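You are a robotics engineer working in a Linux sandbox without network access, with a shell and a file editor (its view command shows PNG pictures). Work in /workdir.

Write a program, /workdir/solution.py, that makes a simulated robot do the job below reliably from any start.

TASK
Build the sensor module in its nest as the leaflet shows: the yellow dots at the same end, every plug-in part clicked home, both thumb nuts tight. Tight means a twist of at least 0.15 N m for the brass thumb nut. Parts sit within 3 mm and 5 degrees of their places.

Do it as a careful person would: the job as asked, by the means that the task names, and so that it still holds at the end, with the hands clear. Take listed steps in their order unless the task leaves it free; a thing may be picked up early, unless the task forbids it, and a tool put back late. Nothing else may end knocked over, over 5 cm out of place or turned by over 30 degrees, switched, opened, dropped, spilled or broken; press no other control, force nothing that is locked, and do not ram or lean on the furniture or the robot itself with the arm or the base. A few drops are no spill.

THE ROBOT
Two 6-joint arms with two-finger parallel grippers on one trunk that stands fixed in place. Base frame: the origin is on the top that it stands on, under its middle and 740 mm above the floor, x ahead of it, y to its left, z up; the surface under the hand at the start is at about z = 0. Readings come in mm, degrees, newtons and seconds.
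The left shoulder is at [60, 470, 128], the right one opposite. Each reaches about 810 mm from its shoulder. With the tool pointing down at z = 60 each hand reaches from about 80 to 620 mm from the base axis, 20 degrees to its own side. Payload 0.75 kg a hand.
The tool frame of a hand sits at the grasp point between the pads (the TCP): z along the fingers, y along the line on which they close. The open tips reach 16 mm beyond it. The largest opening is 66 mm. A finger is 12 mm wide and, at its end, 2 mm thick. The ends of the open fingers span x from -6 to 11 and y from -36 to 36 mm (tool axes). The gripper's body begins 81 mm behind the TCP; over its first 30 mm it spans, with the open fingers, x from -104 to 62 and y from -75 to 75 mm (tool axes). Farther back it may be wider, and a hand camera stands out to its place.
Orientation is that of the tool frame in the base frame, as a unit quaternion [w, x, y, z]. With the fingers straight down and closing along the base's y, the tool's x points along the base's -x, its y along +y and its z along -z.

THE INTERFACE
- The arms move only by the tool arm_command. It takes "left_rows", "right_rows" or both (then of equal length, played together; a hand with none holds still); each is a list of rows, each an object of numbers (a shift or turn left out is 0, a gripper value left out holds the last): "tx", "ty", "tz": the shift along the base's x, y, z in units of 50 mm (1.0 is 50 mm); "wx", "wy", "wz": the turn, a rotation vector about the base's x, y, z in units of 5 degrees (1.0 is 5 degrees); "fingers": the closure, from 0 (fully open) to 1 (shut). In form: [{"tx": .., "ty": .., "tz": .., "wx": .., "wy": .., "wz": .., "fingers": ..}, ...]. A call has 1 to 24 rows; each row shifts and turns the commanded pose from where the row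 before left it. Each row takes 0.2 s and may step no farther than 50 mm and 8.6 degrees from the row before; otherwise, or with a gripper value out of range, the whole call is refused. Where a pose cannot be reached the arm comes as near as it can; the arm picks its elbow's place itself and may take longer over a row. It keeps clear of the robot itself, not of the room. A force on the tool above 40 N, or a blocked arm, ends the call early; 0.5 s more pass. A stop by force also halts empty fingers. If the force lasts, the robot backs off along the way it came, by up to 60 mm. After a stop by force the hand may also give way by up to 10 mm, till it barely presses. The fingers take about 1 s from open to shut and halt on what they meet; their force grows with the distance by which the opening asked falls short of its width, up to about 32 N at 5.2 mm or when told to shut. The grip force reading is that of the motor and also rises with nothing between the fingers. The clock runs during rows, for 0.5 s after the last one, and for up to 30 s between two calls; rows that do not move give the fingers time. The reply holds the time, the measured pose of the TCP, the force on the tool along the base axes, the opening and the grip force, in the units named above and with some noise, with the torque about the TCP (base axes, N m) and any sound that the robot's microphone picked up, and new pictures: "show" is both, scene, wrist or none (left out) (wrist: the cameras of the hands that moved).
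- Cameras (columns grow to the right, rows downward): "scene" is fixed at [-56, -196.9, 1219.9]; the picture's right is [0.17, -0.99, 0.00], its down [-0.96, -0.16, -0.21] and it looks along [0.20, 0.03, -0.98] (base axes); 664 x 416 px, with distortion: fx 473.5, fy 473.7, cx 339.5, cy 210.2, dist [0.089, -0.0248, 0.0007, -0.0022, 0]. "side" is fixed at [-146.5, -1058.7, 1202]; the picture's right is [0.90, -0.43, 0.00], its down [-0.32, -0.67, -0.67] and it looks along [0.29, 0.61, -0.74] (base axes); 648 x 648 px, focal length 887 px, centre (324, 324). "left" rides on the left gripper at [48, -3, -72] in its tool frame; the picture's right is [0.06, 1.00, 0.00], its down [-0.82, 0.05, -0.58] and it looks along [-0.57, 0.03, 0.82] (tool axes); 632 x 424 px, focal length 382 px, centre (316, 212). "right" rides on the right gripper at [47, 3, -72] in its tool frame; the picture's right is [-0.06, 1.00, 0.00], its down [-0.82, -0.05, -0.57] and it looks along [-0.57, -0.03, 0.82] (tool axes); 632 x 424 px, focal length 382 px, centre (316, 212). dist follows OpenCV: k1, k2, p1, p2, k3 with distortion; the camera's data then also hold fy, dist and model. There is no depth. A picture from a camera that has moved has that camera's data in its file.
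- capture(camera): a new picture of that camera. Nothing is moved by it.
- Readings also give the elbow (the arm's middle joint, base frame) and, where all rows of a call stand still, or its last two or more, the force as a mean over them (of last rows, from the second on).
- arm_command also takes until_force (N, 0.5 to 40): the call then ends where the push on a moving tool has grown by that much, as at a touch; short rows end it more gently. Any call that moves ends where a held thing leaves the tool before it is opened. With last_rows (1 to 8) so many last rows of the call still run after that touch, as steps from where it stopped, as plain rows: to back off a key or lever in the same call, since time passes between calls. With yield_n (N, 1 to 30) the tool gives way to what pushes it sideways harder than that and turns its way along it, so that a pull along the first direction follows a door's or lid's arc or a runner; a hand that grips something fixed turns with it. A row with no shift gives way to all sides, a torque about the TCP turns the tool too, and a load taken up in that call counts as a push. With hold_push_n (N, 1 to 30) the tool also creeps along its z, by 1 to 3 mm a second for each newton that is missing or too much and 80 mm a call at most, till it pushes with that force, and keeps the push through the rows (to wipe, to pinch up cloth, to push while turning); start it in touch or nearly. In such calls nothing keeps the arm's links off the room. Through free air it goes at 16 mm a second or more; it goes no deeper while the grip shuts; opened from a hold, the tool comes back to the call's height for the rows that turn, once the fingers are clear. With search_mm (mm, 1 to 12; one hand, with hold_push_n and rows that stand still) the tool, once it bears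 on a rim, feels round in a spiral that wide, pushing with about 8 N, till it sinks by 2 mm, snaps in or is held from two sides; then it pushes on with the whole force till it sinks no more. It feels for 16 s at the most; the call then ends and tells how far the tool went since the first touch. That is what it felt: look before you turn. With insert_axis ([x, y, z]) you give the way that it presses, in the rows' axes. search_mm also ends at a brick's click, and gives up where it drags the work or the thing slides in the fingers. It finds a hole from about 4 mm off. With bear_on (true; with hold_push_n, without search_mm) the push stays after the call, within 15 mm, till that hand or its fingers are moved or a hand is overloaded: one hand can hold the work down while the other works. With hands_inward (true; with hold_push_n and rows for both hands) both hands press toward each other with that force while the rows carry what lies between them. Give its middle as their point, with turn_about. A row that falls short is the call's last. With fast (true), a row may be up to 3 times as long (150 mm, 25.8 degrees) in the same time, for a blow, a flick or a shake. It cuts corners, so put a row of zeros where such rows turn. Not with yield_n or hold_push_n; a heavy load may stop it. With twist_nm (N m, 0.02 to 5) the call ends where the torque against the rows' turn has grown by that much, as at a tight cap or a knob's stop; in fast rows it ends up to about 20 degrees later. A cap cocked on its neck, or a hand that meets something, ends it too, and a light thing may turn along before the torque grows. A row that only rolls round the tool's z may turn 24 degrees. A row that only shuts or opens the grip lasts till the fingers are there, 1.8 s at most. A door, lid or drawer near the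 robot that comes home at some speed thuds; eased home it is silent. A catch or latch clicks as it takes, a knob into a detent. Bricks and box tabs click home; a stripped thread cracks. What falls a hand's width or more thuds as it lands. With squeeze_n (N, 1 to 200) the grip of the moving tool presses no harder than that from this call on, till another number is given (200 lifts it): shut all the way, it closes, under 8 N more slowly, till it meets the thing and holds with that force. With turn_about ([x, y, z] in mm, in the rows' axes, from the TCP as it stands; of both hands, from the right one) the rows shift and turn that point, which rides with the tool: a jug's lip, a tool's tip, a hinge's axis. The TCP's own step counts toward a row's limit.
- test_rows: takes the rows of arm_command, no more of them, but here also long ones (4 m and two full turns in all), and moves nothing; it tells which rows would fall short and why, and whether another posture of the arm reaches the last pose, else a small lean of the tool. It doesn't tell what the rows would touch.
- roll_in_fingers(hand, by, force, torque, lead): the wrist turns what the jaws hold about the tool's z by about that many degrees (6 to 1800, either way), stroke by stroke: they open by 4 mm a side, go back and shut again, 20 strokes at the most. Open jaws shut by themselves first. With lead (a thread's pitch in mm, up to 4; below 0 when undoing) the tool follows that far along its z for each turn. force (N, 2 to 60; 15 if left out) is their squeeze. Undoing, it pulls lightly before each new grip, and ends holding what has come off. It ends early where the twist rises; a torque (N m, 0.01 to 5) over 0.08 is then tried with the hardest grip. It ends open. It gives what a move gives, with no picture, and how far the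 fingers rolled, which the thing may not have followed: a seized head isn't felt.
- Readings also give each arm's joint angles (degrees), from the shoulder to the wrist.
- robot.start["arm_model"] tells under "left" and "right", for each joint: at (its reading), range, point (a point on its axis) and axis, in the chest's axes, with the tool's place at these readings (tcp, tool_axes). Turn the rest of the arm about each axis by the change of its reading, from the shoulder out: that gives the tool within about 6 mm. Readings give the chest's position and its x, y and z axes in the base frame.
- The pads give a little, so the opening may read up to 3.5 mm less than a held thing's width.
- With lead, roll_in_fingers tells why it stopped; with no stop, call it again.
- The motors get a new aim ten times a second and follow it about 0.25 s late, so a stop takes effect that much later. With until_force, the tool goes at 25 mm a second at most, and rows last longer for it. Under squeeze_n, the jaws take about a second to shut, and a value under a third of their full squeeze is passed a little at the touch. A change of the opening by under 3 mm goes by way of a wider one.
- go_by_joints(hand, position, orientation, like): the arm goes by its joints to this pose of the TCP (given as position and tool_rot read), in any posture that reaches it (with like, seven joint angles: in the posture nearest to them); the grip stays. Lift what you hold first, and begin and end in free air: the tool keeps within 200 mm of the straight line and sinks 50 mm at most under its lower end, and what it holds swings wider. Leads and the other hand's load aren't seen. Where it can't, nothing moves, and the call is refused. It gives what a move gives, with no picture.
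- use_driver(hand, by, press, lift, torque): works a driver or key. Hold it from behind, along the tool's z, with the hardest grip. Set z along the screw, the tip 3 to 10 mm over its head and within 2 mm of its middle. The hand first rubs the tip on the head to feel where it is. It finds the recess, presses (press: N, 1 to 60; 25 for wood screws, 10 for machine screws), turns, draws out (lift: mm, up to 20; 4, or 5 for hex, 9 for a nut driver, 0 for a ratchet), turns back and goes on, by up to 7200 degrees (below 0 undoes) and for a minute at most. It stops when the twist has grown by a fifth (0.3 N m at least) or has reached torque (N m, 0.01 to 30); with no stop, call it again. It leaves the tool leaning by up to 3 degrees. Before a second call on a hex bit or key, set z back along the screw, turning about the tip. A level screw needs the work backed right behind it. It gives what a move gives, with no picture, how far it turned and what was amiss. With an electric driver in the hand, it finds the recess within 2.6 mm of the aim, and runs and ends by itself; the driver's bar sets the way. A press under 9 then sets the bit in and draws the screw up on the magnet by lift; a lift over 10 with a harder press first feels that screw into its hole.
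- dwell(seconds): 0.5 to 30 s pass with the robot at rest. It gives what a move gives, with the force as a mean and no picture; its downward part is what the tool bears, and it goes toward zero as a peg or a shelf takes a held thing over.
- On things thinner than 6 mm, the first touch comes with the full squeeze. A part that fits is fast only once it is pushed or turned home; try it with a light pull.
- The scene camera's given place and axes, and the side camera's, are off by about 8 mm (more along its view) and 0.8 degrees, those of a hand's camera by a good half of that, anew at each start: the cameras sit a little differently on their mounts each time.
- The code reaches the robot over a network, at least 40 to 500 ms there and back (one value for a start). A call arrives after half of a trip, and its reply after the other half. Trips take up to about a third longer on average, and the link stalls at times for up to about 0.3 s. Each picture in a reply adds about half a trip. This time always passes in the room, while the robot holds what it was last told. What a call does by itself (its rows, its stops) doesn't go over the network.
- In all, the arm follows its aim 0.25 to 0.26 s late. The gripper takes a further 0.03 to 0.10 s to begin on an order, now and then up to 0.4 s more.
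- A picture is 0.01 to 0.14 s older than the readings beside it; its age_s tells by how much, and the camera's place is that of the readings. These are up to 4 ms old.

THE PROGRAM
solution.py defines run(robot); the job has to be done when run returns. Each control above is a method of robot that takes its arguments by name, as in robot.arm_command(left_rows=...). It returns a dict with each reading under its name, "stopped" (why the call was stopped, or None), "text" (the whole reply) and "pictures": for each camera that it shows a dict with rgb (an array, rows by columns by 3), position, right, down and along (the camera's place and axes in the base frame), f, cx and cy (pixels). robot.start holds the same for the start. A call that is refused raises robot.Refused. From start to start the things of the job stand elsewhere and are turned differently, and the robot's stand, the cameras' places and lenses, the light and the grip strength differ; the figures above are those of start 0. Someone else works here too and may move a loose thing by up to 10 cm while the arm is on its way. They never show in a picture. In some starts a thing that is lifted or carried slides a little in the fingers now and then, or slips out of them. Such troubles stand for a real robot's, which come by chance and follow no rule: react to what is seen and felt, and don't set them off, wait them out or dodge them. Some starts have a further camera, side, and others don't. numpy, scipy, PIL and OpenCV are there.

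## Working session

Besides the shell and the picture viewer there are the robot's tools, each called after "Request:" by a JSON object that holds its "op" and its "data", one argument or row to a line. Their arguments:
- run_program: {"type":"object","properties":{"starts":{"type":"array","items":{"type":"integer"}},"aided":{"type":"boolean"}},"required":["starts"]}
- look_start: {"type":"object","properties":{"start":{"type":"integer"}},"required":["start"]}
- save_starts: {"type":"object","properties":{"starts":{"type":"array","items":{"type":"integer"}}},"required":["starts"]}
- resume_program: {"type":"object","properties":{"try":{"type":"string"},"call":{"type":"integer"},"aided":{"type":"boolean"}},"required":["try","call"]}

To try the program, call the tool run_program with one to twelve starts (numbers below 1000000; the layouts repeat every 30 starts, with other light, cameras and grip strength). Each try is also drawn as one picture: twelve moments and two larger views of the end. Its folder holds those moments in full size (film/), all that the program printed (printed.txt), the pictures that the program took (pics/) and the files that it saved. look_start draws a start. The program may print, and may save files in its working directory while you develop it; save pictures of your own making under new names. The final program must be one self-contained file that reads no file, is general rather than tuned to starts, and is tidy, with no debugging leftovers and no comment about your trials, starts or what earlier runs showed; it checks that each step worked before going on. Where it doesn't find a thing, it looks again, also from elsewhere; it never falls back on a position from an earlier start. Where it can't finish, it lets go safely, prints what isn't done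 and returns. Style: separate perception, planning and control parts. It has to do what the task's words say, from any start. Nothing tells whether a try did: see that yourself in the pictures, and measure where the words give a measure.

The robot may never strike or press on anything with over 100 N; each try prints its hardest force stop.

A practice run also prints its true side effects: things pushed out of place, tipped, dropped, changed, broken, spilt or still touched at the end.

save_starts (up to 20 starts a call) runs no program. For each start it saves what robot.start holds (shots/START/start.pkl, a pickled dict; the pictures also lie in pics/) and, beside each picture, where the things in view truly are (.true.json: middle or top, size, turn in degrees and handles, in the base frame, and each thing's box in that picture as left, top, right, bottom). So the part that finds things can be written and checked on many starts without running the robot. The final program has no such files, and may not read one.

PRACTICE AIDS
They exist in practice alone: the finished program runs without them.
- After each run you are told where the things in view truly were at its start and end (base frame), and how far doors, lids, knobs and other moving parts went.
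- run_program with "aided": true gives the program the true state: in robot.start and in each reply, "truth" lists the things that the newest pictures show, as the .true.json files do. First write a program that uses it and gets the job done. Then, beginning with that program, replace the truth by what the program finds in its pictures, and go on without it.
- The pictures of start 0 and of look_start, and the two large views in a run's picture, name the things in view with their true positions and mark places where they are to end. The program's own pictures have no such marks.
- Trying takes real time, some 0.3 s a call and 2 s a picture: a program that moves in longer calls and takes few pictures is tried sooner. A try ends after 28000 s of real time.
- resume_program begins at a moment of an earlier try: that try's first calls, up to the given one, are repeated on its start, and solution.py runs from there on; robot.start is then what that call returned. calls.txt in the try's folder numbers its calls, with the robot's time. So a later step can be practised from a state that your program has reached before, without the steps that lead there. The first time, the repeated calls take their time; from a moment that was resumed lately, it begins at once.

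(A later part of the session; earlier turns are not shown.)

```bash
cd /workdir; ls; wc -l src/*; cat dev/cfg.py; cat mk.sh
```

```text
bak
dev
mk.sh
mont.py
pics
runs
shots
solution.py
src
start0
truth.py
   100 src/a_geometry.py
   122 src/b1_solid.py
   142 src/b2_models.py
   213 src/c1_fit.py
    91 src/c2_hand.py
   113 src/c3_layout.py
    38 src/c4_calibration.py
   156 src/c5_parts.py
    65 src/c6_bench.py
    83 src/d1_kinematics.py
   145 src/d2_clearance.py
   207 src/d3_grasps.py
   148 src/e1_arm.py
   178 src/f1_look.py
   115 src/f2_handle.py
   148 src/f3_fit.py
    74 src/g_job.py
  2138 total
RESUME={}
STEPS=lambda s,S:s[13:15]
#!/bin/bash
cd /workdir; python3 - "$@" <<'P'
import sys,glob
parts=[open(f).read().rstrip('\n') for f in sorted(glob.glob('src/*.py'))+sys.argv[1:]]
open('solution.py','w').write('\n\n\n'.join(parts)+'\n')
compile(open('solution.py').read(),'s','exec')
P
```

```bash
cd /workdir; cat src/f2_handle.py src/f3_fit.py src/g_job.py
```

```text
# =============================================================================
# Control: taking parts, carrying them and putting them down
# =============================================================================

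class Handler(Mover):
    """Handles one part at a time; `grasp` is the pose of the held part in the tool frame."""

    def __init__(self, robot):
        super().__init__(robot)
        self.held = self.hold = self.grasp = None

    def reach(self, arm, target, tolerance=0.4, tries=3):
        """Steps to a pose until the readings show it; height counts less than the sideways miss."""
        for _ in range(tries):
            arm.step(target)
            miss = difference(target, arm.tool)
            if norm(miss[:3] * [1, 1, 0.4]) < tolerance and norm(miss[3:]) < 1.5 * tolerance:
                break

    def take(self, thing, hold):
        """Grips a thing and lifts it."""
        arm, way = hold.arm, rising(hold.tool)
        tips = apply(hold.tool, finger_points(hold.width, hold.opening))[:, 2].min()
        top = apply(thing.frame, GRIPS[thing.kind][0][2])[2] + 5 if thing.kind in LARGE else thing.corners[:, 2].max()
        height = max(top, tips + 10) + 10 + 10 * (thing.kind == "cover") - tips
        self.hover(arm, shifted(hold.tool, way * height), opening=hold.opening, rest=1, look=True)
        fit = refit(arm.shot().view(), thing, self.bench.without(thing))
        if fit.support < 0.3:
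            raise Setback(f"the {thing.kind} isn't where it was seen")
        if thing.kind != "cover" or norm(thing.at(fit.frame).middle - thing.middle) > 4:
            frame = nearest_likeness(thing.kind, fit.frame, thing.frame)
            hold, thing.frame = replace(hold, tool=frame @ inverse(thing.frame) @ hold.tool), frame
        tool = settled(hold.tool, hold.width, self.terrain(thing))
        self.reach(arm, shifted(tool, way * (height - 6)), 0.8, 2)
        self.reach(arm, tool, 0.7, 2)
        arm.grip(0.0)
        if not hold.width - 4.5 < arm.width < hold.width + 2:
            raise Setback(f"the fingers closed to {arm.width:.0f} mm on the {thing.kind}")
        self.held, self.hold, self.grasp = thing, hold, pinched(thing.kind, inverse(arm.tool) @ thing.frame)
        self.bench.loose.remove(thing)
        thing.light = 1.0 if thing.kind in LARGE else 0.65
        arm.travel([arm.solve(shifted(tool, way * 30))], stride=12, rest=1, look=True)
        self.check_grasp(arm.shot())

    def still_holding(self):
        return self.hold.arm.width > self.hold.width - 4.5

    def check_grasp(self, shot):
        """Measures how the part sits in the fingers."""
        thing, tool = self.held, shot.tool
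        thing.frame = tool @ self.grasp
        fit = fit_in_hand(shot.view(), thing, tool, self.bench.things) if self.still_holding() else Fit(tool)
        if fit.support < 0.2:
            raise Setback(f"the {thing.kind} has slipped")
        self.grasp, thing.frame = inverse(tool) @ fit.frame, fit.frame

    def tool_for(self, goal, like):
        """The tool's pose, near a planned one, that gives the held part a pose."""
        return nearest_likeness(self.held.kind, goal, like @ self.grasp) @ inverse(self.grasp)

    def load(self):
        """Points on the held part, in the tool frame."""
        return apply(self.grasp, spanned(Thing(self.held.kind, np.eye(4))))

    def carry(self, arm, tool):
        """Takes the held part to a pose of the tool and looks."""
        self.hover(arm, tool, self.load(), rest=1, look=True)
        return arm.shot()

    def let_go(self, arm, opening):
        """Opens the fingers and lifts them off."""
        thing, self.held = self.held, None
        thing.frame, thing.light = arm.tool @ self.grasp, 1.0
        self.bench.loose.append(thing)
        arm.grip(opening)
        arm.travel([arm.solve(shifted(arm.tool, rising(arm.tool) * 28))], stride=12, rest=1, look=True)
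        return thing

    def tool_on_bench(self, move):
        """The tool's pose that rests the held part on the bench, as nearly in the planned way as the hand can."""
        planned, wanted = move.give.tool, self.tool_for(move.goal, move.give.tool)
        step = difference(wanted, planned)
        tool = stepped(planned, step * min(15 / (norm(step[3:]) + 1e-6), 1))
        lowest = min(apply(tool, self.load())[:, 2].min(),
                     apply(tool, finger_points(move.give.width, move.give.opening))[:, 2].min() - 0.5)
        return shifted(tool, -Z * lowest)

    def put_down(self, move, checked=True):
        """Stands the held part on the bench."""
        arm = move.give.arm
        shot = self.carry(arm, shifted(self.tool_on_bench(move), Z * 22))
        if checked:
            self.check_grasp(shot)
        tool = self.tool_on_bench(move)
        self.reach(arm, shifted(tool, Z * 4), 0.8, 2)
        arm.step(shifted(tool, -Z * 1.5), free=False)
        thing = self.let_go(arm, move.give.opening)
        thing.frame = nearest_likeness(thing.kind, move.goal, thing.frame)
        return thing

    def free_hand(self):
        """After a setback: lets go of what isn't held properly, notes what has fallen, and lifts the hand."""
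        arm = self.active
        if self.held is not None and not self.still_holding():
            thing, self.held = self.held, None
            place = apply(arm.tool @ self.grasp, thing.solid.middle)
            thing.frame, thing.light = shifted(thing.frame, (place - thing.middle) * [1, 1, 0]), 1.0
            thing.frame = shifted(thing.frame, -Z * thing.corners[:, 2].min())
            self.bench.loose.append(thing)
        if self.held is None and arm.width < OPEN - 5:
            arm.grip(arm.width + 8)
        if arm.command is None:
            with contextlib.suppress(Setback):
                arm.play([{"tz": 0.3}] * int(np.clip((150 - arm.tool[2, 3]) / 15, 1, 5)))
            arm.anchor()
# =============================================================================
# Control: putting parts in their seats
# =============================================================================

TIGHT = 0.25
# where to try for a seat, from the place that the picture gives: along and across the module
TRIALS = ((0, 0), (0, 0), (1.5, 0), (-1.5, 0), (0, 1.5), (0, -1.5), (3, 0), (-3, 0))


def height_over(arm, home):
    return arm.tool[2, 3] - home[2, 3]


def plumb(arm, home, height):
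    """The pose at a height over `home`, but sideways where the tool is now."""
    return shifted(home, (arm.tool - home)[:3, 3] * [1, 1, 0] + Z * height)


class Fitter(Handler):
    """Puts the held part in its seat; `home` is always the tool's pose with the part seated."""

    def sight(self, shot, seat):
        """The pose of a seat as it shows in a picture."""
        base = self.bench.built_in(seat.on)
        others = [*self.bench.things, *[self.held] * (self.held is not None)]
        pivot = pose((base.frame @ seat.frame)[:3, 3])
        fit = fit_thing(shot.view(), base, (2, 2, 1, 0.4, 0.4, 0.6), others, pivot, (16, 8, 4))
        if fit.support < 0.2:
            raise Setback(f"the place of the {seat.kind} isn't seen")
        return fit.frame @ seat.frame

    def line_up(self, move, seat):
        """Brings the held part over its seat and finds `home` from there. The cover hides its own seat."""
        arm, hover = move.give.arm, seat.entry + (36 if seat.kind == "nut" else 12)
        shot = self.carry(arm, shifted(self.tool_for(move.goal, move.give.tool), Z * hover))
        self.check_grasp(shot)
        move.goal = move.goal if seat.kind == "cover" else self.sight(shot, seat)
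        home = self.tool_for(move.goal, arm.tool)
        astray = difference(home, move.give.tool)
        if seat.kind == "nut" and norm(astray[3:5]) > 5 or norm(astray[3:]) > 20 or astray[2] < -4 \
                or self.terrain().room(shifted(home, Z * 2), move.give.width, move.give.width + 4) < 0:
            raise Setback(f"the {seat.kind} has shifted too far in the fingers")
        return home

    def enter(self, arm, home, seat, aside):
        """Lowers the part at a place; where it bears on a rim, rubs it lightly in a spiral. Tells if it went in."""
        aim = shifted(home, self.bench.built_in(seat.on).frame[:3, :2] @ aside)
        plugged = seat.on == "board"
        deep, inside = max(seat.entry - 9, 0 if plugged else -1), seat.entry - (2.8 if plugged else 4.8)
        self.reach(arm, shifted(aim, Z * (seat.entry + 2.5)))
        arm.trace([(shifted(aim, Z * height), 0) for height in np.linspace(seat.entry, deep, 4)])
        if height_over(arm, home) > inside:
            centre, radius = plumb(arm, home, height_over(arm, home) - 1.5), 2.2 if plugged else 3.0
            spiral = [shifted(centre, radius * min(0.3 + k / 10, 1) * turn(Z * 45 * k)[:, 0]) for k in range(17)]
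            arm.trace([(tool, 1.0) for tool in [*spiral, centre]] + [(plumb(arm, home, deep), 0)] * 2)
        return height_over(arm, home) < inside + 1.0 * plugged

    def press(self, arm, home):
        """Presses the part in its socket harder and harder; tells if it was heard to snap home."""
        start = plumb(arm, home, 0)
        for force in (4, 7, 10, 13, 17):
            if "snap" in arm.heard or force > 7 and height_over(arm, home) > 3.8:
                break
            tool = shifted(start, Z * (height_over(arm, home) - 1.5))
            arm.trace([(tool, force - 1.5), (tool, force)])
        leaning = norm((arm.tool - start)[:2, 3]) > 2.2
        arm.step(arm.tool, free=False)
        if "snap" in arm.heard and leaning:
            arm.grip(self.hold.width + 6)
            arm.step(start, free=False)
            arm.grip(0.0)
            arm.trace([(shifted(arm.tool, -Z), 4), (shifted(arm.tool, -Z), 8)])
            arm.step(arm.tool, free=False)
        return "snap" in arm.heard

    def lower(self, arm, home):
        """Slides the part down its posts or studs; tells if it got to their foot."""
        for _ in range(4):
            arm.trace([(plumb(arm, home, height), 0) for height in np.linspace(height_over(arm, home), -2, 4)[1:]])
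            if height_over(arm, home) < 2.5:
                return True
        return False

    def screw_down(self, arm, home):
        """Turns the nut stroke by stroke, within the room that the cover leaves, until the twist shows it tight."""
        axis = (arm.tool @ self.grasp)[:2, 3]
        start = pose((*axis, home[2, 3] + 1.0), swing(home[:3, 2], -Z) @ home[:3, :3] @ turn(Z * STROKE / 2))
        width, tight = self.hold.width, 0
        nut, self.held = self.held, None
        nut.frame, nut.light = pose((*axis, THREAD_TOP)), 1.0
        arm.play(arm.roll_rows(STROKE / 2) + [STILL])
        for strokes in range(0, 90, 2):
            joints = arm.solve(shifted(start, -Z * min(strokes * STROKE / 400, THREAD_TOP - HOUSING_TOP - EAR)))
            command = arm.aim(joints, 0.5 * np.sign(joints - arm.joints))
            follow = arm.rows_to([command], 48.0)
            arm.command = command
            rows = []
            for _ in range(2):
                rows += [fingers_row(width + 6), *follow, *arm.roll_rows(-STROKE), STILL,
                         fingers_row(width - 3.5), *arm.roll_rows(STROKE), STILL]
                follow = []
            arm.play(rows + [STILL])
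            if arm.width < width - 3:
                raise Setback("the fingers lost the nut")
            tight += arm.twist > TIGHT
            if tight >= 2:
                return
        raise Setback("the nut doesn't get tight")

    def install(self, move, seat):
        """Seats the held part, lets go and makes sure that it is there."""
        arm = move.give.arm
        home = self.line_up(move, seat)
        for aside in TRIALS:
            arm.heard = ""
            entered = self.enter(arm, home, seat, aside) or "snap" in arm.heard
            if not self.still_holding():
                raise Setback(f"the {seat.kind} has slipped")
            if entered and (self.press(arm, home) if seat.on == "board" else self.lower(arm, home)):
                break
            if seat.on == "board" and height_over(arm, home) < 0.5 and norm((arm.tool - home)[:2, 3]) < 2.5:
                break
            arm.travel([arm.solve(plumb(arm, home, seat.entry + 8))], stride=8, rest=1, look=True)
            self.check_grasp(arm.shot())
            home = self.tool_for(move.goal, home)
        else:
            raise Setback(f"the {seat.kind} doesn't go in")
        if seat.kind == "nut":
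            self.screw_down(arm, home)
            arm.grip(move.give.opening - 8)
            arm.travel([arm.solve(shifted(home, Z * 45))], stride=12)
            self.bench.built.append(Thing("nut", shifted(move.goal, -Z * (THREAD_TOP - HOUSING_TOP - EAR))))
            return
        thing = self.let_go(arm, move.give.opening)
        self.confirm(arm.shot(), thing, nearest_likeness(thing.kind, move.goal, thing.frame), seat)

    def confirm(self, shot, thing, goal, seat):
        """Counts a part as built in if a picture shows it in its seat."""
        fit = fit_thing(shot.view(), thing.at(goal), (2, 2, 1, 1.5, 1.5, 2), self.bench.without(thing))
        miss = difference(fit.frame @ pose(thing.solid.middle), goal @ pose(thing.solid.middle))
        if fit.support < 0.27 or norm(miss[:2]) > 4 or miss[2] > 3:
            raise Setback(f"the {seat.kind} doesn't sit right")
        self.bench.loose.remove(thing)
        base = self.bench.built_in(seat.on)
        if seat.kind == "cover":
            self.bench.built = [Thing("module", base.frame)]
        else:
            self.bench.built.append(thing.at(base.frame @ seat.frame))
# =============================================================================
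# The job
# =============================================================================

class Job(Fitter):
    def __init__(self, robot):
        super().__init__(robot)
        self.steps = leaflet_steps()

    def plan(self, thing, takes, seat, straight=True):
        terrain = self.terrain(thing)
        goal = self.bench.built_in(seat.on).frame @ seat.frame
        return plan_move(self.arms, thing.kind, takes, goal, terrain, free_spots(self.bench, terrain), straight)

    def bring(self, thing, seat, failed):
        """Brings a part to its seat, by way of the bench where it must be grasped anew."""
        for _ in range(4):
            takes = holds(self.arms, thing, self.terrain(thing))
            for key, hold in takes.items():
                hold.cost += 2.0 * sum(key[:2] == other[:2] and abs(wrapped(key[2] - other[2])) < 7 for other in failed)
            move = self.plan(thing, takes, seat)
            if move.final and seat.kind == "cover":
                self.hover(move.give.arm, shifted(move.give.tool, Z * 80), opening=OPEN, rest=1, look=True)
                move.goal = self.sight(move.give.arm.shot(), seat)
            failed.append(move.take.key)
            self.take(thing, move.take)
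            failed.pop()
            if move.final:
                return self.install(move, seat)
            thing = self.put_down(move)
        raise Setback(f"the {thing.kind} doesn't come to rest as planned")

    def recover(self, seat):
        """Leaves the working hand empty and free; a part that it still holds goes back on the bench."""
        for _ in range(3):
            with contextlib.suppress(Setback, self.robot.Refused):
                self.free_hand()
                if self.held is not None:
                    self.put_down(self.plan(self.held, {self.hold.key: self.hold}, seat, straight=False), checked=False)
                return
        raise LookupError("the hand can't be freed")

    def fill(self, seat):
        """Does one step of the leaflet, trying again after setbacks."""
        failed, awkward = [], []
        for _ in range(10):
            try:
                thing = self.find(seat.kind, awkward)
                awkward.append(thing.middle)
                return self.bring(thing, seat, failed)
            except (Setback, self.robot.Refused) as setback:
                print(f"{seat.kind}: {setback}")
                self.recover(seat)
        raise LookupError(f"the {seat.kind} can't be put in")

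    def build(self):
        self.survey()
        while self.steps:
            self.fill(self.steps[0])
            self.steps.pop(0)

    def finish(self):
        """Takes the hands clear of the work."""
        self.free_hand()
        self.fly(self.active, stance(self.active, *PARKED))


def run(robot):
    job = Job(robot)
    try:
        job.build()
    except (LookupError, Setback) as trouble:
        print(f"Stopped: {trouble}. Not done: {', '.join(seat.kind for seat in job.steps)}.")
    job.finish()
```

```bash
cd /workdir; cat src/e1_arm.py src/f1_look.py; cat dev/harness.py dev/spy.py dev/drive.py
```

```text
# =============================================================================
# Control: one arm
# =============================================================================

ROW_KEYS, ROW_UNITS = ("tx", "ty", "tz", "wx", "wy", "wz"), np.array([50.0, 50, 50, 5, 5, 5])
STILL = {"tx": 0.0}


def fingers_row(opening):
    return {"fingers": 1 - min(opening, OPEN) / OPEN}


def rotation_of(quaternion):
    return Rotation.from_quat(np.roll(quaternion, -1)).as_matrix()


class Arm:
    """Moves an arm by its true joint angles, making up for its sag and its joints' friction."""

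    SAG = np.array([0, -0.16, -0.095, -0.8, -0.8, 0])
    SAG_BASE = np.array([0, -0.27, 0, 0, 0, 0])
    FRICTION = np.array([0.15, 0.3, 0.35, 0.13, 0.18, 0.15])
    FRICTION_UNDER_LOAD = np.array([0, 0.11, 0, 0, 0, 0])
    STIFFNESS = np.array([0.75, 4.6, 4.0, 0.18, 0.65, 0.18])

    def __init__(self, robot, side):
        self.robot, self.side = robot, side
        self.kinematics = Kinematics(robot.start, side)
        self.offsets, self.bias = np.zeros(6), np.zeros(6)
        self.command, self.gain, self.heard = None, np.ones(3, np.float32), ""
        self.take(robot.start)
        self.given_mount = self.mount = inverse(self.read_pose()) @ camera_frame(self.reply["pictures"][side])

    def take(self, reply):
        """Keeps a reply's readings; the tool's place is read more finely than the joints are."""
        self.reply, self.width = reply, reply[self.side + "_width"]
        joints = np.array(reply[self.side + "_joint angles"])[JOINTS]
        levers = self.kinematics.jacobian(joints)[:3]
        miss = reply[self.side + "_position"] - self.kinematics.forward(joints)[:3, 3]
        self.reading = joints + levers.T @ np.linalg.solve(levers @ levers.T + 3 * np.eye(3), miss)

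    def read_pose(self):
        return pose(self.reply[self.side + "_position"], rotation_of(self.reply[self.side + "_tool_rot"]))

    @property
    def joints(self):
        return self.reading + self.offsets

    @property
    def tool(self):
        return self.kinematics.forward(self.joints)

    @property
    def twist(self):
        """The torque (N m) against a turn of the hand about its own axis."""
        return float(-np.dot(self.reply[self.side + "_moment"], self.tool[:3, 2]))

    def solve(self, tool):
        joints = self.kinematics.solve(tool, reserve=0.0)
        if joints is None:
            raise Setback(f"the {self.side} arm can't reach {tool[:3, 3].round()}")
        return joints

    def shot(self):
        """The newest picture of the hand's camera."""
        if self.side not in (self.reply.get("pictures") or {}):
            self.play([STILL], look=True)
        return Shot(self, self.reply["pictures"][self.side], self.reading, self.width)

    def anchor(self):
        """Gives the arm a commanded pose that is known here; the hand must be in free air."""
        command = self.aim(self.joints, 0)
        target = self.kinematics.forward(command)
        orientation = np.roll(Rotation.from_matrix(target[:3, :3]).as_quat(), 1)
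        self.take(self.robot.go_by_joints(hand=self.side, position=target[:3, 3].tolist(),
                                          orientation=orientation.tolist(), like=self.reply[self.side + "_joint angles"]))
        self.command, self.bias = command, np.zeros(6)

    def aim(self, joints, ways, force=None):
        """The command that brings the joints there, moving the given ways and exerting a force."""
        weight = self.kinematics.weight(joints)
        command = joints - self.offsets + self.bias + self.SAG_BASE + self.SAG * weight
        if force is not None:
            torques = np.degrees(self.kinematics.jacobian(joints)[:3].T @ force) / 1000
            command = command + torques / self.STIFFNESS
        return command + ways * (self.FRICTION + self.FRICTION_UNDER_LOAD * np.abs(weight))

    def rows_to(self, commands, stride):
        rows, last = [], self.command
        for command in commands:
            for count in itertools.count(1):
                frames = [self.kinematics.forward(joints) for joints in np.linspace(last, command, count + 1)]
                steps = [difference(after, before) for before, after in zip(frames, frames[1:])]
                if all(norm(step[:3]) <= stride and norm(step[3:]) <= 8.4 for step in steps):
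                    break
            rows += [dict(zip(ROW_KEYS, (step / ROW_UNITS).tolist())) for step in steps]
            last = command
        return rows

    def play(self, rows, look=False, **options):
        """Plays rows and notes what is heard meanwhile."""
        for first in range(0, len(rows), 24):
            show = "wrist" if look and first + 24 >= len(rows) else "none"
            self.take(self.robot.arm_command(**{self.side + "_rows": rows[first:first + 24]}, show=show, **options))
            self.heard += "".join(line for line in self.reply["text"].splitlines() if line.startswith("heard"))
            if self.reply["stopped"] or "out of reach" in self.reply["text"]:
                self.command = None
                raise Setback(f"the {self.side} arm stopped: {self.reply['stopped'] or 'out of reach'}")

    def send(self, commands, opening=None, stride=48.0, rest=0, **options):
        rows = self.rows_to(commands, stride) + [STILL] * rest
        if opening is not None:
            rows[0] = {**rows[0], **fingers_row(opening)}
        self.command = commands[-1]
        self.play(rows, **options)

    def travel(self, path, **options):
        """Follows a path of joint angles."""
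        self.bias = np.zeros(6)
        ways = np.sign(np.diff([self.joints, *path], axis=0))
        self.send([self.aim(joints, way) for joints, way in zip(path, ways)], **options)

    def step(self, target, force=None, free=True, **options):
        """A short, exact move: joints that are there already get their command midway in their friction."""
        joints = self.solve(target)
        ways = np.sign(joints - self.joints) * (np.abs(joints - self.joints) > 0.03)
        middle = (self.joints + joints) / 2
        self.send([self.aim(middle, ways, force), self.aim(joints, ways, force)], **options)
        self.bias += 0.5 * free * np.abs(ways) * (joints - self.joints).clip(-0.5, 0.5)

    def trace(self, stations, **options):
        """Leads the tool through poses, a row for each, pressing down with the force given for each."""
        path = [self.joints] + [self.solve(tool) for tool, _ in stations]
        ways, commands = np.zeros(6), []
        for before, joints, (_, force) in zip(path, path[1:], stations):
            ways = np.where(np.abs(joints - before) > 0.03, np.sign(joints - before), ways)
            commands.append(self.aim(joints, ways, -Z * force))
        self.send(commands, **options)

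    def roll_rows(self, angle):
        """Rows that turn the hand about its own axis and nothing else."""
        count = int(abs(angle) / 23.5) + 1
        step = self.kinematics.forward(self.command)[:3, 2] * angle / count
        self.command = self.command + np.r_[np.zeros(5), angle * self.kinematics.signs[5]]
        return [dict(zip(ROW_KEYS[3:], (step / ROW_UNITS[3:]).tolist()))] * count

    def grip(self, opening, **options):
        self.play([fingers_row(opening)], **options)
# =============================================================================
# Control: moving over the bench and looking at it
# =============================================================================

NOTHING = np.zeros((0, 3))
# the camera's distance from the waist, its bearing (outward is positive), its height and the tool's lean
PARKED = (210, 25, 380, -10)
SWEEP = ((150, 40, 380, -16), (250, 22, 385, -12), (250, -8, 385, -12), (150, -22, 380, -16),
         (270, -38, 380, -12), (290, -66, 375, -12), (150, -85, 380, -16))


def stance(arm, radius, bearing, height, lean):
    shoulder = arm.kinematics.shoulder
    bearing *= np.sign(shoulder[1])
    rotation = tool_down(bearing, lean)
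    eye = shoulder * [1, 1, 0] + radius * turn(Z * bearing)[:, 0] + height * Z
    return arm.solve(pose(eye - rotation @ arm.given_mount[:3, 3], rotation))


class Mover:
    """Leads one arm at a time over the bench while the other waits out of the way."""

    def __init__(self, robot):
        self.robot = robot
        self.arms = [Arm(robot, side) for side in ("left", "right")]
        self.bench = Bench(self.arms)
        self.active = None

    def terrain(self, *without):
        return Terrain(self.bench.without(*without), self.bench.clutter)

    def use(self, arm):
        """Makes this the working arm."""
        if self.active is not None and self.active is not arm:
            self.fly(self.active, stance(self.active, *PARKED))
        self.active = arm

    def fly(self, arm, joints, then=(), terrain=None, carried=NOTHING, **options):
        """Lifts the hand and takes it by a free way to a raised posture, and on from there."""
        if arm.command is None:
            arm.anchor()
        raised = overhead(arm.kinematics, arm.tool, carried)
        path = [raised] * 2 if arm.kinematics.forward(raised)[2, 3] > arm.tool[2, 3] + 3 else []
        path += route(arm.kinematics, raised, joints, terrain or self.terrain(), carried)
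        arm.travel(path + list(then), **options)

    def hover(self, arm, tool, carried=NOTHING, **options):
        """Brings the hand down to a pose from straight above it."""
        self.use(arm)
        above = overhead(arm.kinematics, tool, carried, 15.0)
        self.fly(arm, above, [above, arm.solve(tool)], carried=carried, **options)

    def look_at(self, target, distance, arms=None, **wishes):
        """A picture of a place by the first of the arms that can look at it, or None."""
        terrain = self.terrain()
        arms = arms or sorted(self.arms, key=lambda arm: norm(target - arm.kinematics.shoulder) - 120 * (arm is self.active))
        for arm in arms:
            joints = viewpoint(arm, np.asarray(target, float), distance, terrain, **wishes)
            if joints is not None:
                self.use(arm)
                self.fly(arm, joints, terrain=terrain, opening=OPEN, rest=1, look=True)
                return arm.shot()
        return None

    def sweep(self, arm, more=0):
        """Pictures of an arm's side of the bench from high above."""
        shots = []
        self.use(arm)
        self.fly(arm, stance(arm, *PARKED), opening=OPEN)
        for radius, bearing, height, lean in SWEEP:
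            arm.travel([stance(arm, radius, bearing + more, height, lean)], rest=1, look=True)
            shots.append(arm.shot())
        return shots

    def survey(self):
        """Gets to know the cameras, the joints' zeros and where everything lies."""
        for arm in self.arms:
            arm.anchor()
            arm.travel([stance(arm, *PARKED)])
        shots = []
        for arm in self.arms:
            shots += self.sweep(arm)
            calibrate_camera(arm, shots[-len(SWEEP):])
        views = [shot.view() for shot in shots]
        fit, view = find_large("nest", views)
        if fit.support < 0.3:
            raise Setback("the nest wasn't found")
        calibration = Calibration(self.arms)
        calibration.add(shots[views.index(view)], fit)
        calibration.solve()
        self.calibrate(calibration, shots)
        views = [shot.view() for shot in shots]
        for kind in ("tray", "board", "cover"):
            self.bench.note_large(kind, views)
        self.bench.note_ground(views)
        self.bench.note_parts(views)

    def calibrate(self, calibration, shots):
        """Adds views of the nest, with the wrists turned this way and that."""
        def take_in(shot):
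            view, nest = shot.view(), Thing("nest", calibration.nest)
            if angle_between(view.eye - nest.middle, Z) < 48 and coverage(view, nest) > 0.5:
                fit = locate(view, nest, reach=90)
                if fit.support > 0.45:
                    calibration.add(shot, fit)
                    calibration.solve()

        for shot in shots:
            take_in(shot)
        for arm in self.arms[::-1]:
            near_end = np.sign((arm.kinematics.shoulder - calibration.nest[:3, 3]) @ calibration.nest[:3, 0])
            for along, distance, spin in ((40, 330, 0), (0, 300, 90), (50, 290, -90)):
                shot = self.look_at(apply(calibration.nest, (near_end * along, 0, 20)), distance, [arm], spin=spin)
                if shot is not None:
                    take_in(shot)
                    shots.append(shot)
        self.bench.fixtures.append(Thing("plate", calibration.nest))
        self.bench.built.append(Thing("housing", calibration.nest))

    def inspect(self, thing):
        """Looks at a loose thing from near by; returns it as it is found there, or None."""
        shot = self.look_at(thing.middle, 330 if thing.kind in LARGE else 230)
        self.bench.loose.remove(thing)
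        if shot is None:
            return None
        view = shot.view()
        if thing.kind in LARGE:
            fit = locate(view, thing, self.bench.things, 40, (8, 8, 5, 4, 4, 5) if thing.kind == "board" else RESTING)
            self.bench.loose += [thing.at(fit.frame)] if fit.support > 0.35 else []
        for tray in self.bench.of_kind("tray"):
            if tray.distance(thing.middle)[0] < 40:
                fit = fit_thing(view, tray, (4, 4, 0.3, 0.1, 0.1, 2), self.bench.things, reaches=(16, 8, 4))
                tray.frame = levelled(fit.frame) if fit.support > 0.3 else tray.frame
        self.bench.note_parts([view])
        same = [other for other in self.bench.of_kind(thing.kind) if norm(other.middle - thing.middle) < 25]
        return min(same, key=lambda other: norm(other.middle - thing.middle), default=None)

    def look_around(self, kind, place):
        """Looks for a thing that has left a place; tells whether one more of its kind is known now."""
        known, views = len(self.bench.of_kind(kind)), []
        for spin in (0, 90, -90):
            shot = self.look_at(place * [1, 1, 0], 390, spin=spin)
            if shot is not None:
                views.append(shot.view())
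                if kind in LARGE:
                    self.bench.note_large(kind, views)
                self.bench.note_parts(views[-1:])
            if len(self.bench.of_kind(kind)) > known:
                return True
        return False

    def look_everywhere(self, more):
        """Forgets the loose things and finds them anew."""
        arms = sorted(self.arms, key=lambda arm: arm is not self.active)
        views = [shot.view() for arm in arms for shot in self.sweep(arm, more)]
        self.bench.loose = self.bench.of_kind("tray")
        for kind in ("tray", "board", "cover"):
            if self.bench.built_in(kind) is None:
                self.bench.note_large(kind, views)
        self.bench.note_parts(views)

    def find(self, kind, awkward=()):
        """A loose thing of a kind, freshly seen from near by; those at awkward places are left for last."""
        def reluctance(thing):
            return thing.doubt + min(thing.seen_from, 1000) / 2000 + sum(norm(thing.middle - place) < 15 for place in awkward)

        for more in (8, -8, None):
            for _ in range(6):
                if not self.bench.of_kind(kind):
                    break
                thing = min(self.bench.of_kind(kind), key=reluctance)
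                found = self.inspect(thing)
                if found is not None:
                    return found
                self.look_around(kind, thing.middle)
            if more is not None:
                self.look_everywhere(more)
        raise LookupError(f"no {kind} is to be seen")
# ---- development harness (not part of the final program)
import pickle,time,os,sys,traceback
np.set_printoptions(suppress=True,linewidth=200,precision=2)
LOG=open('log.txt','w')
def say(*a): print(*a,file=LOG,flush=True)
class Tap:
    def __init__(s,robot,n=0): s._r=robot;s.start=robot.start;s.Refused=robot.Refused;s.n=n;s.last=robot.start
    def __getstate__(s): return {'n':s.n}
    def __setstate__(s,d): s.__dict__.update(d)
    def __getattr__(s,n):
        if n.startswith('_'): raise AttributeError(n)
        f=getattr(s._r,n)
        def g(**k):
            s.n+=1;o=f(**k);s.last=o;side=k.get('hand') or k.get('camera') or ('left' if 'left_rows' in k else 'right')
            if side not in('left','right'): side='left'
            rows=k.get(side+'_rows',[]);extra=' '.join(l for l in o['text'].split('\n') if l and not any(l.startswith(p) for p in('left joints allow','right joints allow','clock','left_','right_','chest','Pict','pict','truth')))[:260]
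            say(f"#{s.n} t{o['clock']:.1f} {n[:6]} {side[0]} r{len(rows)}",{a:b for a,b in k.items() if a not in('left_rows','right_rows','show','hand','position','orientation','like','camera')} or '',np.array(o[side+'_position']).round(1),'w',o[side+'_width'],'F',np.array(o[side+'_contact_force']).round(0),*(['Mz',o[side+'_moment'][2]] if abs(o[side+'_moment'][2])>0 and len(rows)>20 and 'fingers' in rows[0] and len(rows[0])==1 else []),o['stopped'] or '',extra)
            if o.get('pictures'):
                os.makedirs('shots',exist_ok=True);pickle.dump({**o,'pictures':{c:{**p,'rgb':cv2.imencode('.png',p['rgb'])[1]} for c,p in o['pictures'].items()}},open(f'shots/{s.n}.pkl','wb'))
            return o
        return g
NPIC=[0]
def snap(view,things,tag,others=()):
    im=cv2.resize(np.ascontiguousarray(view.rgb.clip(0,255).astype(np.uint8)[...,::-1]),None,fx=2,fy=2,interpolation=cv2.INTER_CUBIC)
    for k,t in enumerate(things):
        for u,v in (outline(view,t,[o for o in list(others)+list(things) if o is not t]).pixels+.5)*2-.5: cv2.circle(im,(int(round(u*4)),int(round(v*4))),5,[(255,0,255),(0,255,255),(0,0,255)][k%3],-1,cv2.LINE_AA,2)
    NPIC[0]+=1;name=f'v{NPIC[0]:03d}_{tag}.jpg'.replace(' ','_');cv2.imwrite(name,np.ascontiguousarray(im[::-1,::-1]),[1,85]);return name
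def fmt(F): return f"{F[:3,3].round(1)} tilt{angle_between(F[:3,2],Z):.1f} yaw{heading(F[:3,0]):.1f}"
class Pk(pickle.Pickler):
    def persistent_id(s,o): return o.__name__ if isinstance(o,type) and globals().get(o.__name__) is o and o.__module__==Tap.__module__ else None
class Un(pickle.Unpickler):
    def persistent_load(s,n): return globals()[n]
def checkpoint(job,tag):
    Pk(open(f'ck_{job.robot.n}.pkl','wb')).dump(job);say('CHECKPOINT',job.robot.n,tag)
def restore(robot,path):
    job=Un(open(path,'rb')).load();tap=job.robot;tap._r=robot;tap.start=tap.last=robot.start;tap.Refused=robot.Refused;return job
def true(job,kind,near):
    T=[t for t in job.robot.last.get('truth',[]) if kind.split()[0] in t['name'] and 'rest' not in t['name'] and 'kit' not in t['name']]
    if T: t=min(T,key=lambda t:norm(np.array(t['centre'])-near));say('  TRUE',t['centre'],'tilt',t['tilt'],'yaw',t['yaw'],t['foot_top_z'])
JOB=[None]
def _spy():
    g=globals();ft=g['fit_thing']
    def note(tag,view,thing,f,others,pv):
        d=difference(inverse(pv)@f.frame@inverse(thing.frame)@pv,np.eye(4));name=snap(view,[Thing(thing.kind,f.frame)],tag+'_'+thing.kind,[o for o in others if o is not thing])
        say('  fit',tag,thing.kind,f'sup{f.support:.2f} n{f.count}',d.round(1),name)
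        pickle.dump(dict(n=JOB[0].robot.n,frame=view.frame,thing=(thing.kind,thing.frame,thing.light),others=[(o.kind,o.frame) for o in others if o is not thing],result=f.frame,pivot=pv),open('shots/'+name[:4]+'.fit','wb'))
    def fit_thing(view,thing,spread,others=(),pivot=None,reaches=(12,6,4)):
        f=ft(view,thing,spread,others,pivot,reaches);caller=sys._getframe(1).f_code.co_name
        if caller not in('identify','locate','refit','fit_in_hand'): note(caller,view,thing,f,others,pose(thing.middle) if pivot is None else pivot)
        if caller=='confirm': true(JOB[0],thing.kind,thing.middle)
        return f
    g['fit_thing']=fit_thing;rf=g['refit'];ih=g['fit_in_hand']
    def refit(view,thing,others):
        f=rf(view,thing,others);note('refit',view,thing,f,others,pose(thing.middle));return f
    def fit_in_hand(view,thing,tool,others):
        f=ih(view,thing,tool,others);note('hand',view,thing,f,others,tool@pose(PAD));true(JOB[0],thing.kind,thing.middle);return f
    g['refit']=refit;g['fit_in_hand']=fit_in_hand;st=Arm.step
    def step(s,target,*a,**k): st(s,target,*a,**k);say('     miss',difference(s.tool,target))
    Arm.step=step;pm=g['plan_move'];tr=Arm.trace;HOME=[np.eye(4)]
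    def trace(s,stations,**k): tr(s,stations,**k);say('     miss',difference(s.tool,HOME[0]),'H')
    Arm.trace=trace;en=Fitter.enter
    def enter(s,arm,home,seat,aside): HOME[0]=home;r=en(s,arm,home,seat,aside);say('  ENTER',aside,r,difference(arm.tool,home)[:3].round(1));return r
    Fitter.enter=enter
    def plan_move(*a,**k):
        t=time.process_time();m=pm(*a,**k);say('  plan',m.take.key[0],*map(int,m.take.key[1:]),'final' if m.final else fmt(m.goal),f'cost{m.take.cost:.1f}+{m.give.cost:.1f} open{m.take.opening:.0f},{m.give.opening:.0f} tilt{angle_between(m.take.tool[:3,2],-Z):.0f},{angle_between(m.give.tool[:3,2],-Z):.0f} cpu{time.process_time()-t:.1f}');return m
    g['plan_move']=plan_move;fi=Job.fill;fd=Job.find;ins=Job.inspect;rc=Job.recover
    def fill(s,seat): JOB[0]=s;checkpoint(s,seat.kind);say('=====',seat.kind,f"t{s.robot.last['clock']:.0f}");fi(s,seat)
    def inspect(s,thing):
        r=ins(s,thing);a=s.active
        name=snap(a.shot().view(),[t for t in s.bench.loose if t.kind!='tray' and norm(t.middle-thing.middle)<200],'inspect_'+thing.kind)
        say('  inspected',thing.kind,r and (fmt(r.frame),round(r.doubt,2)),'was',thing.middle.round(),name);true(s,thing.kind,thing.middle);return r
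    def recover(s,seat): say('SETBACK',sys.exc_info()[1]);rc(s,seat)
    Job.fill=fill;Job.inspect=inspect;Job.recover=recover
_spy()
def run(robot):
    S=int(os.getcwd().split('start')[-1]);cfg={};exec(open('/workdir/dev/cfg.py').read(),globals(),cfg)
    if robot.start['clock']>0: m=restore(robot,'/workdir/runs/'+cfg['RESUME'][S]);Job.survey=lambda s:None
    else: m=Job(Tap(robot));m.steps=cfg['STEPS'](m.steps,S)
    JOB[0]=m
    try: m.build();m.finish();say('DONE')
    except Exception as e: say(traceback.format_exc());print(repr(e),'left',[s.kind for s in m.steps])
```

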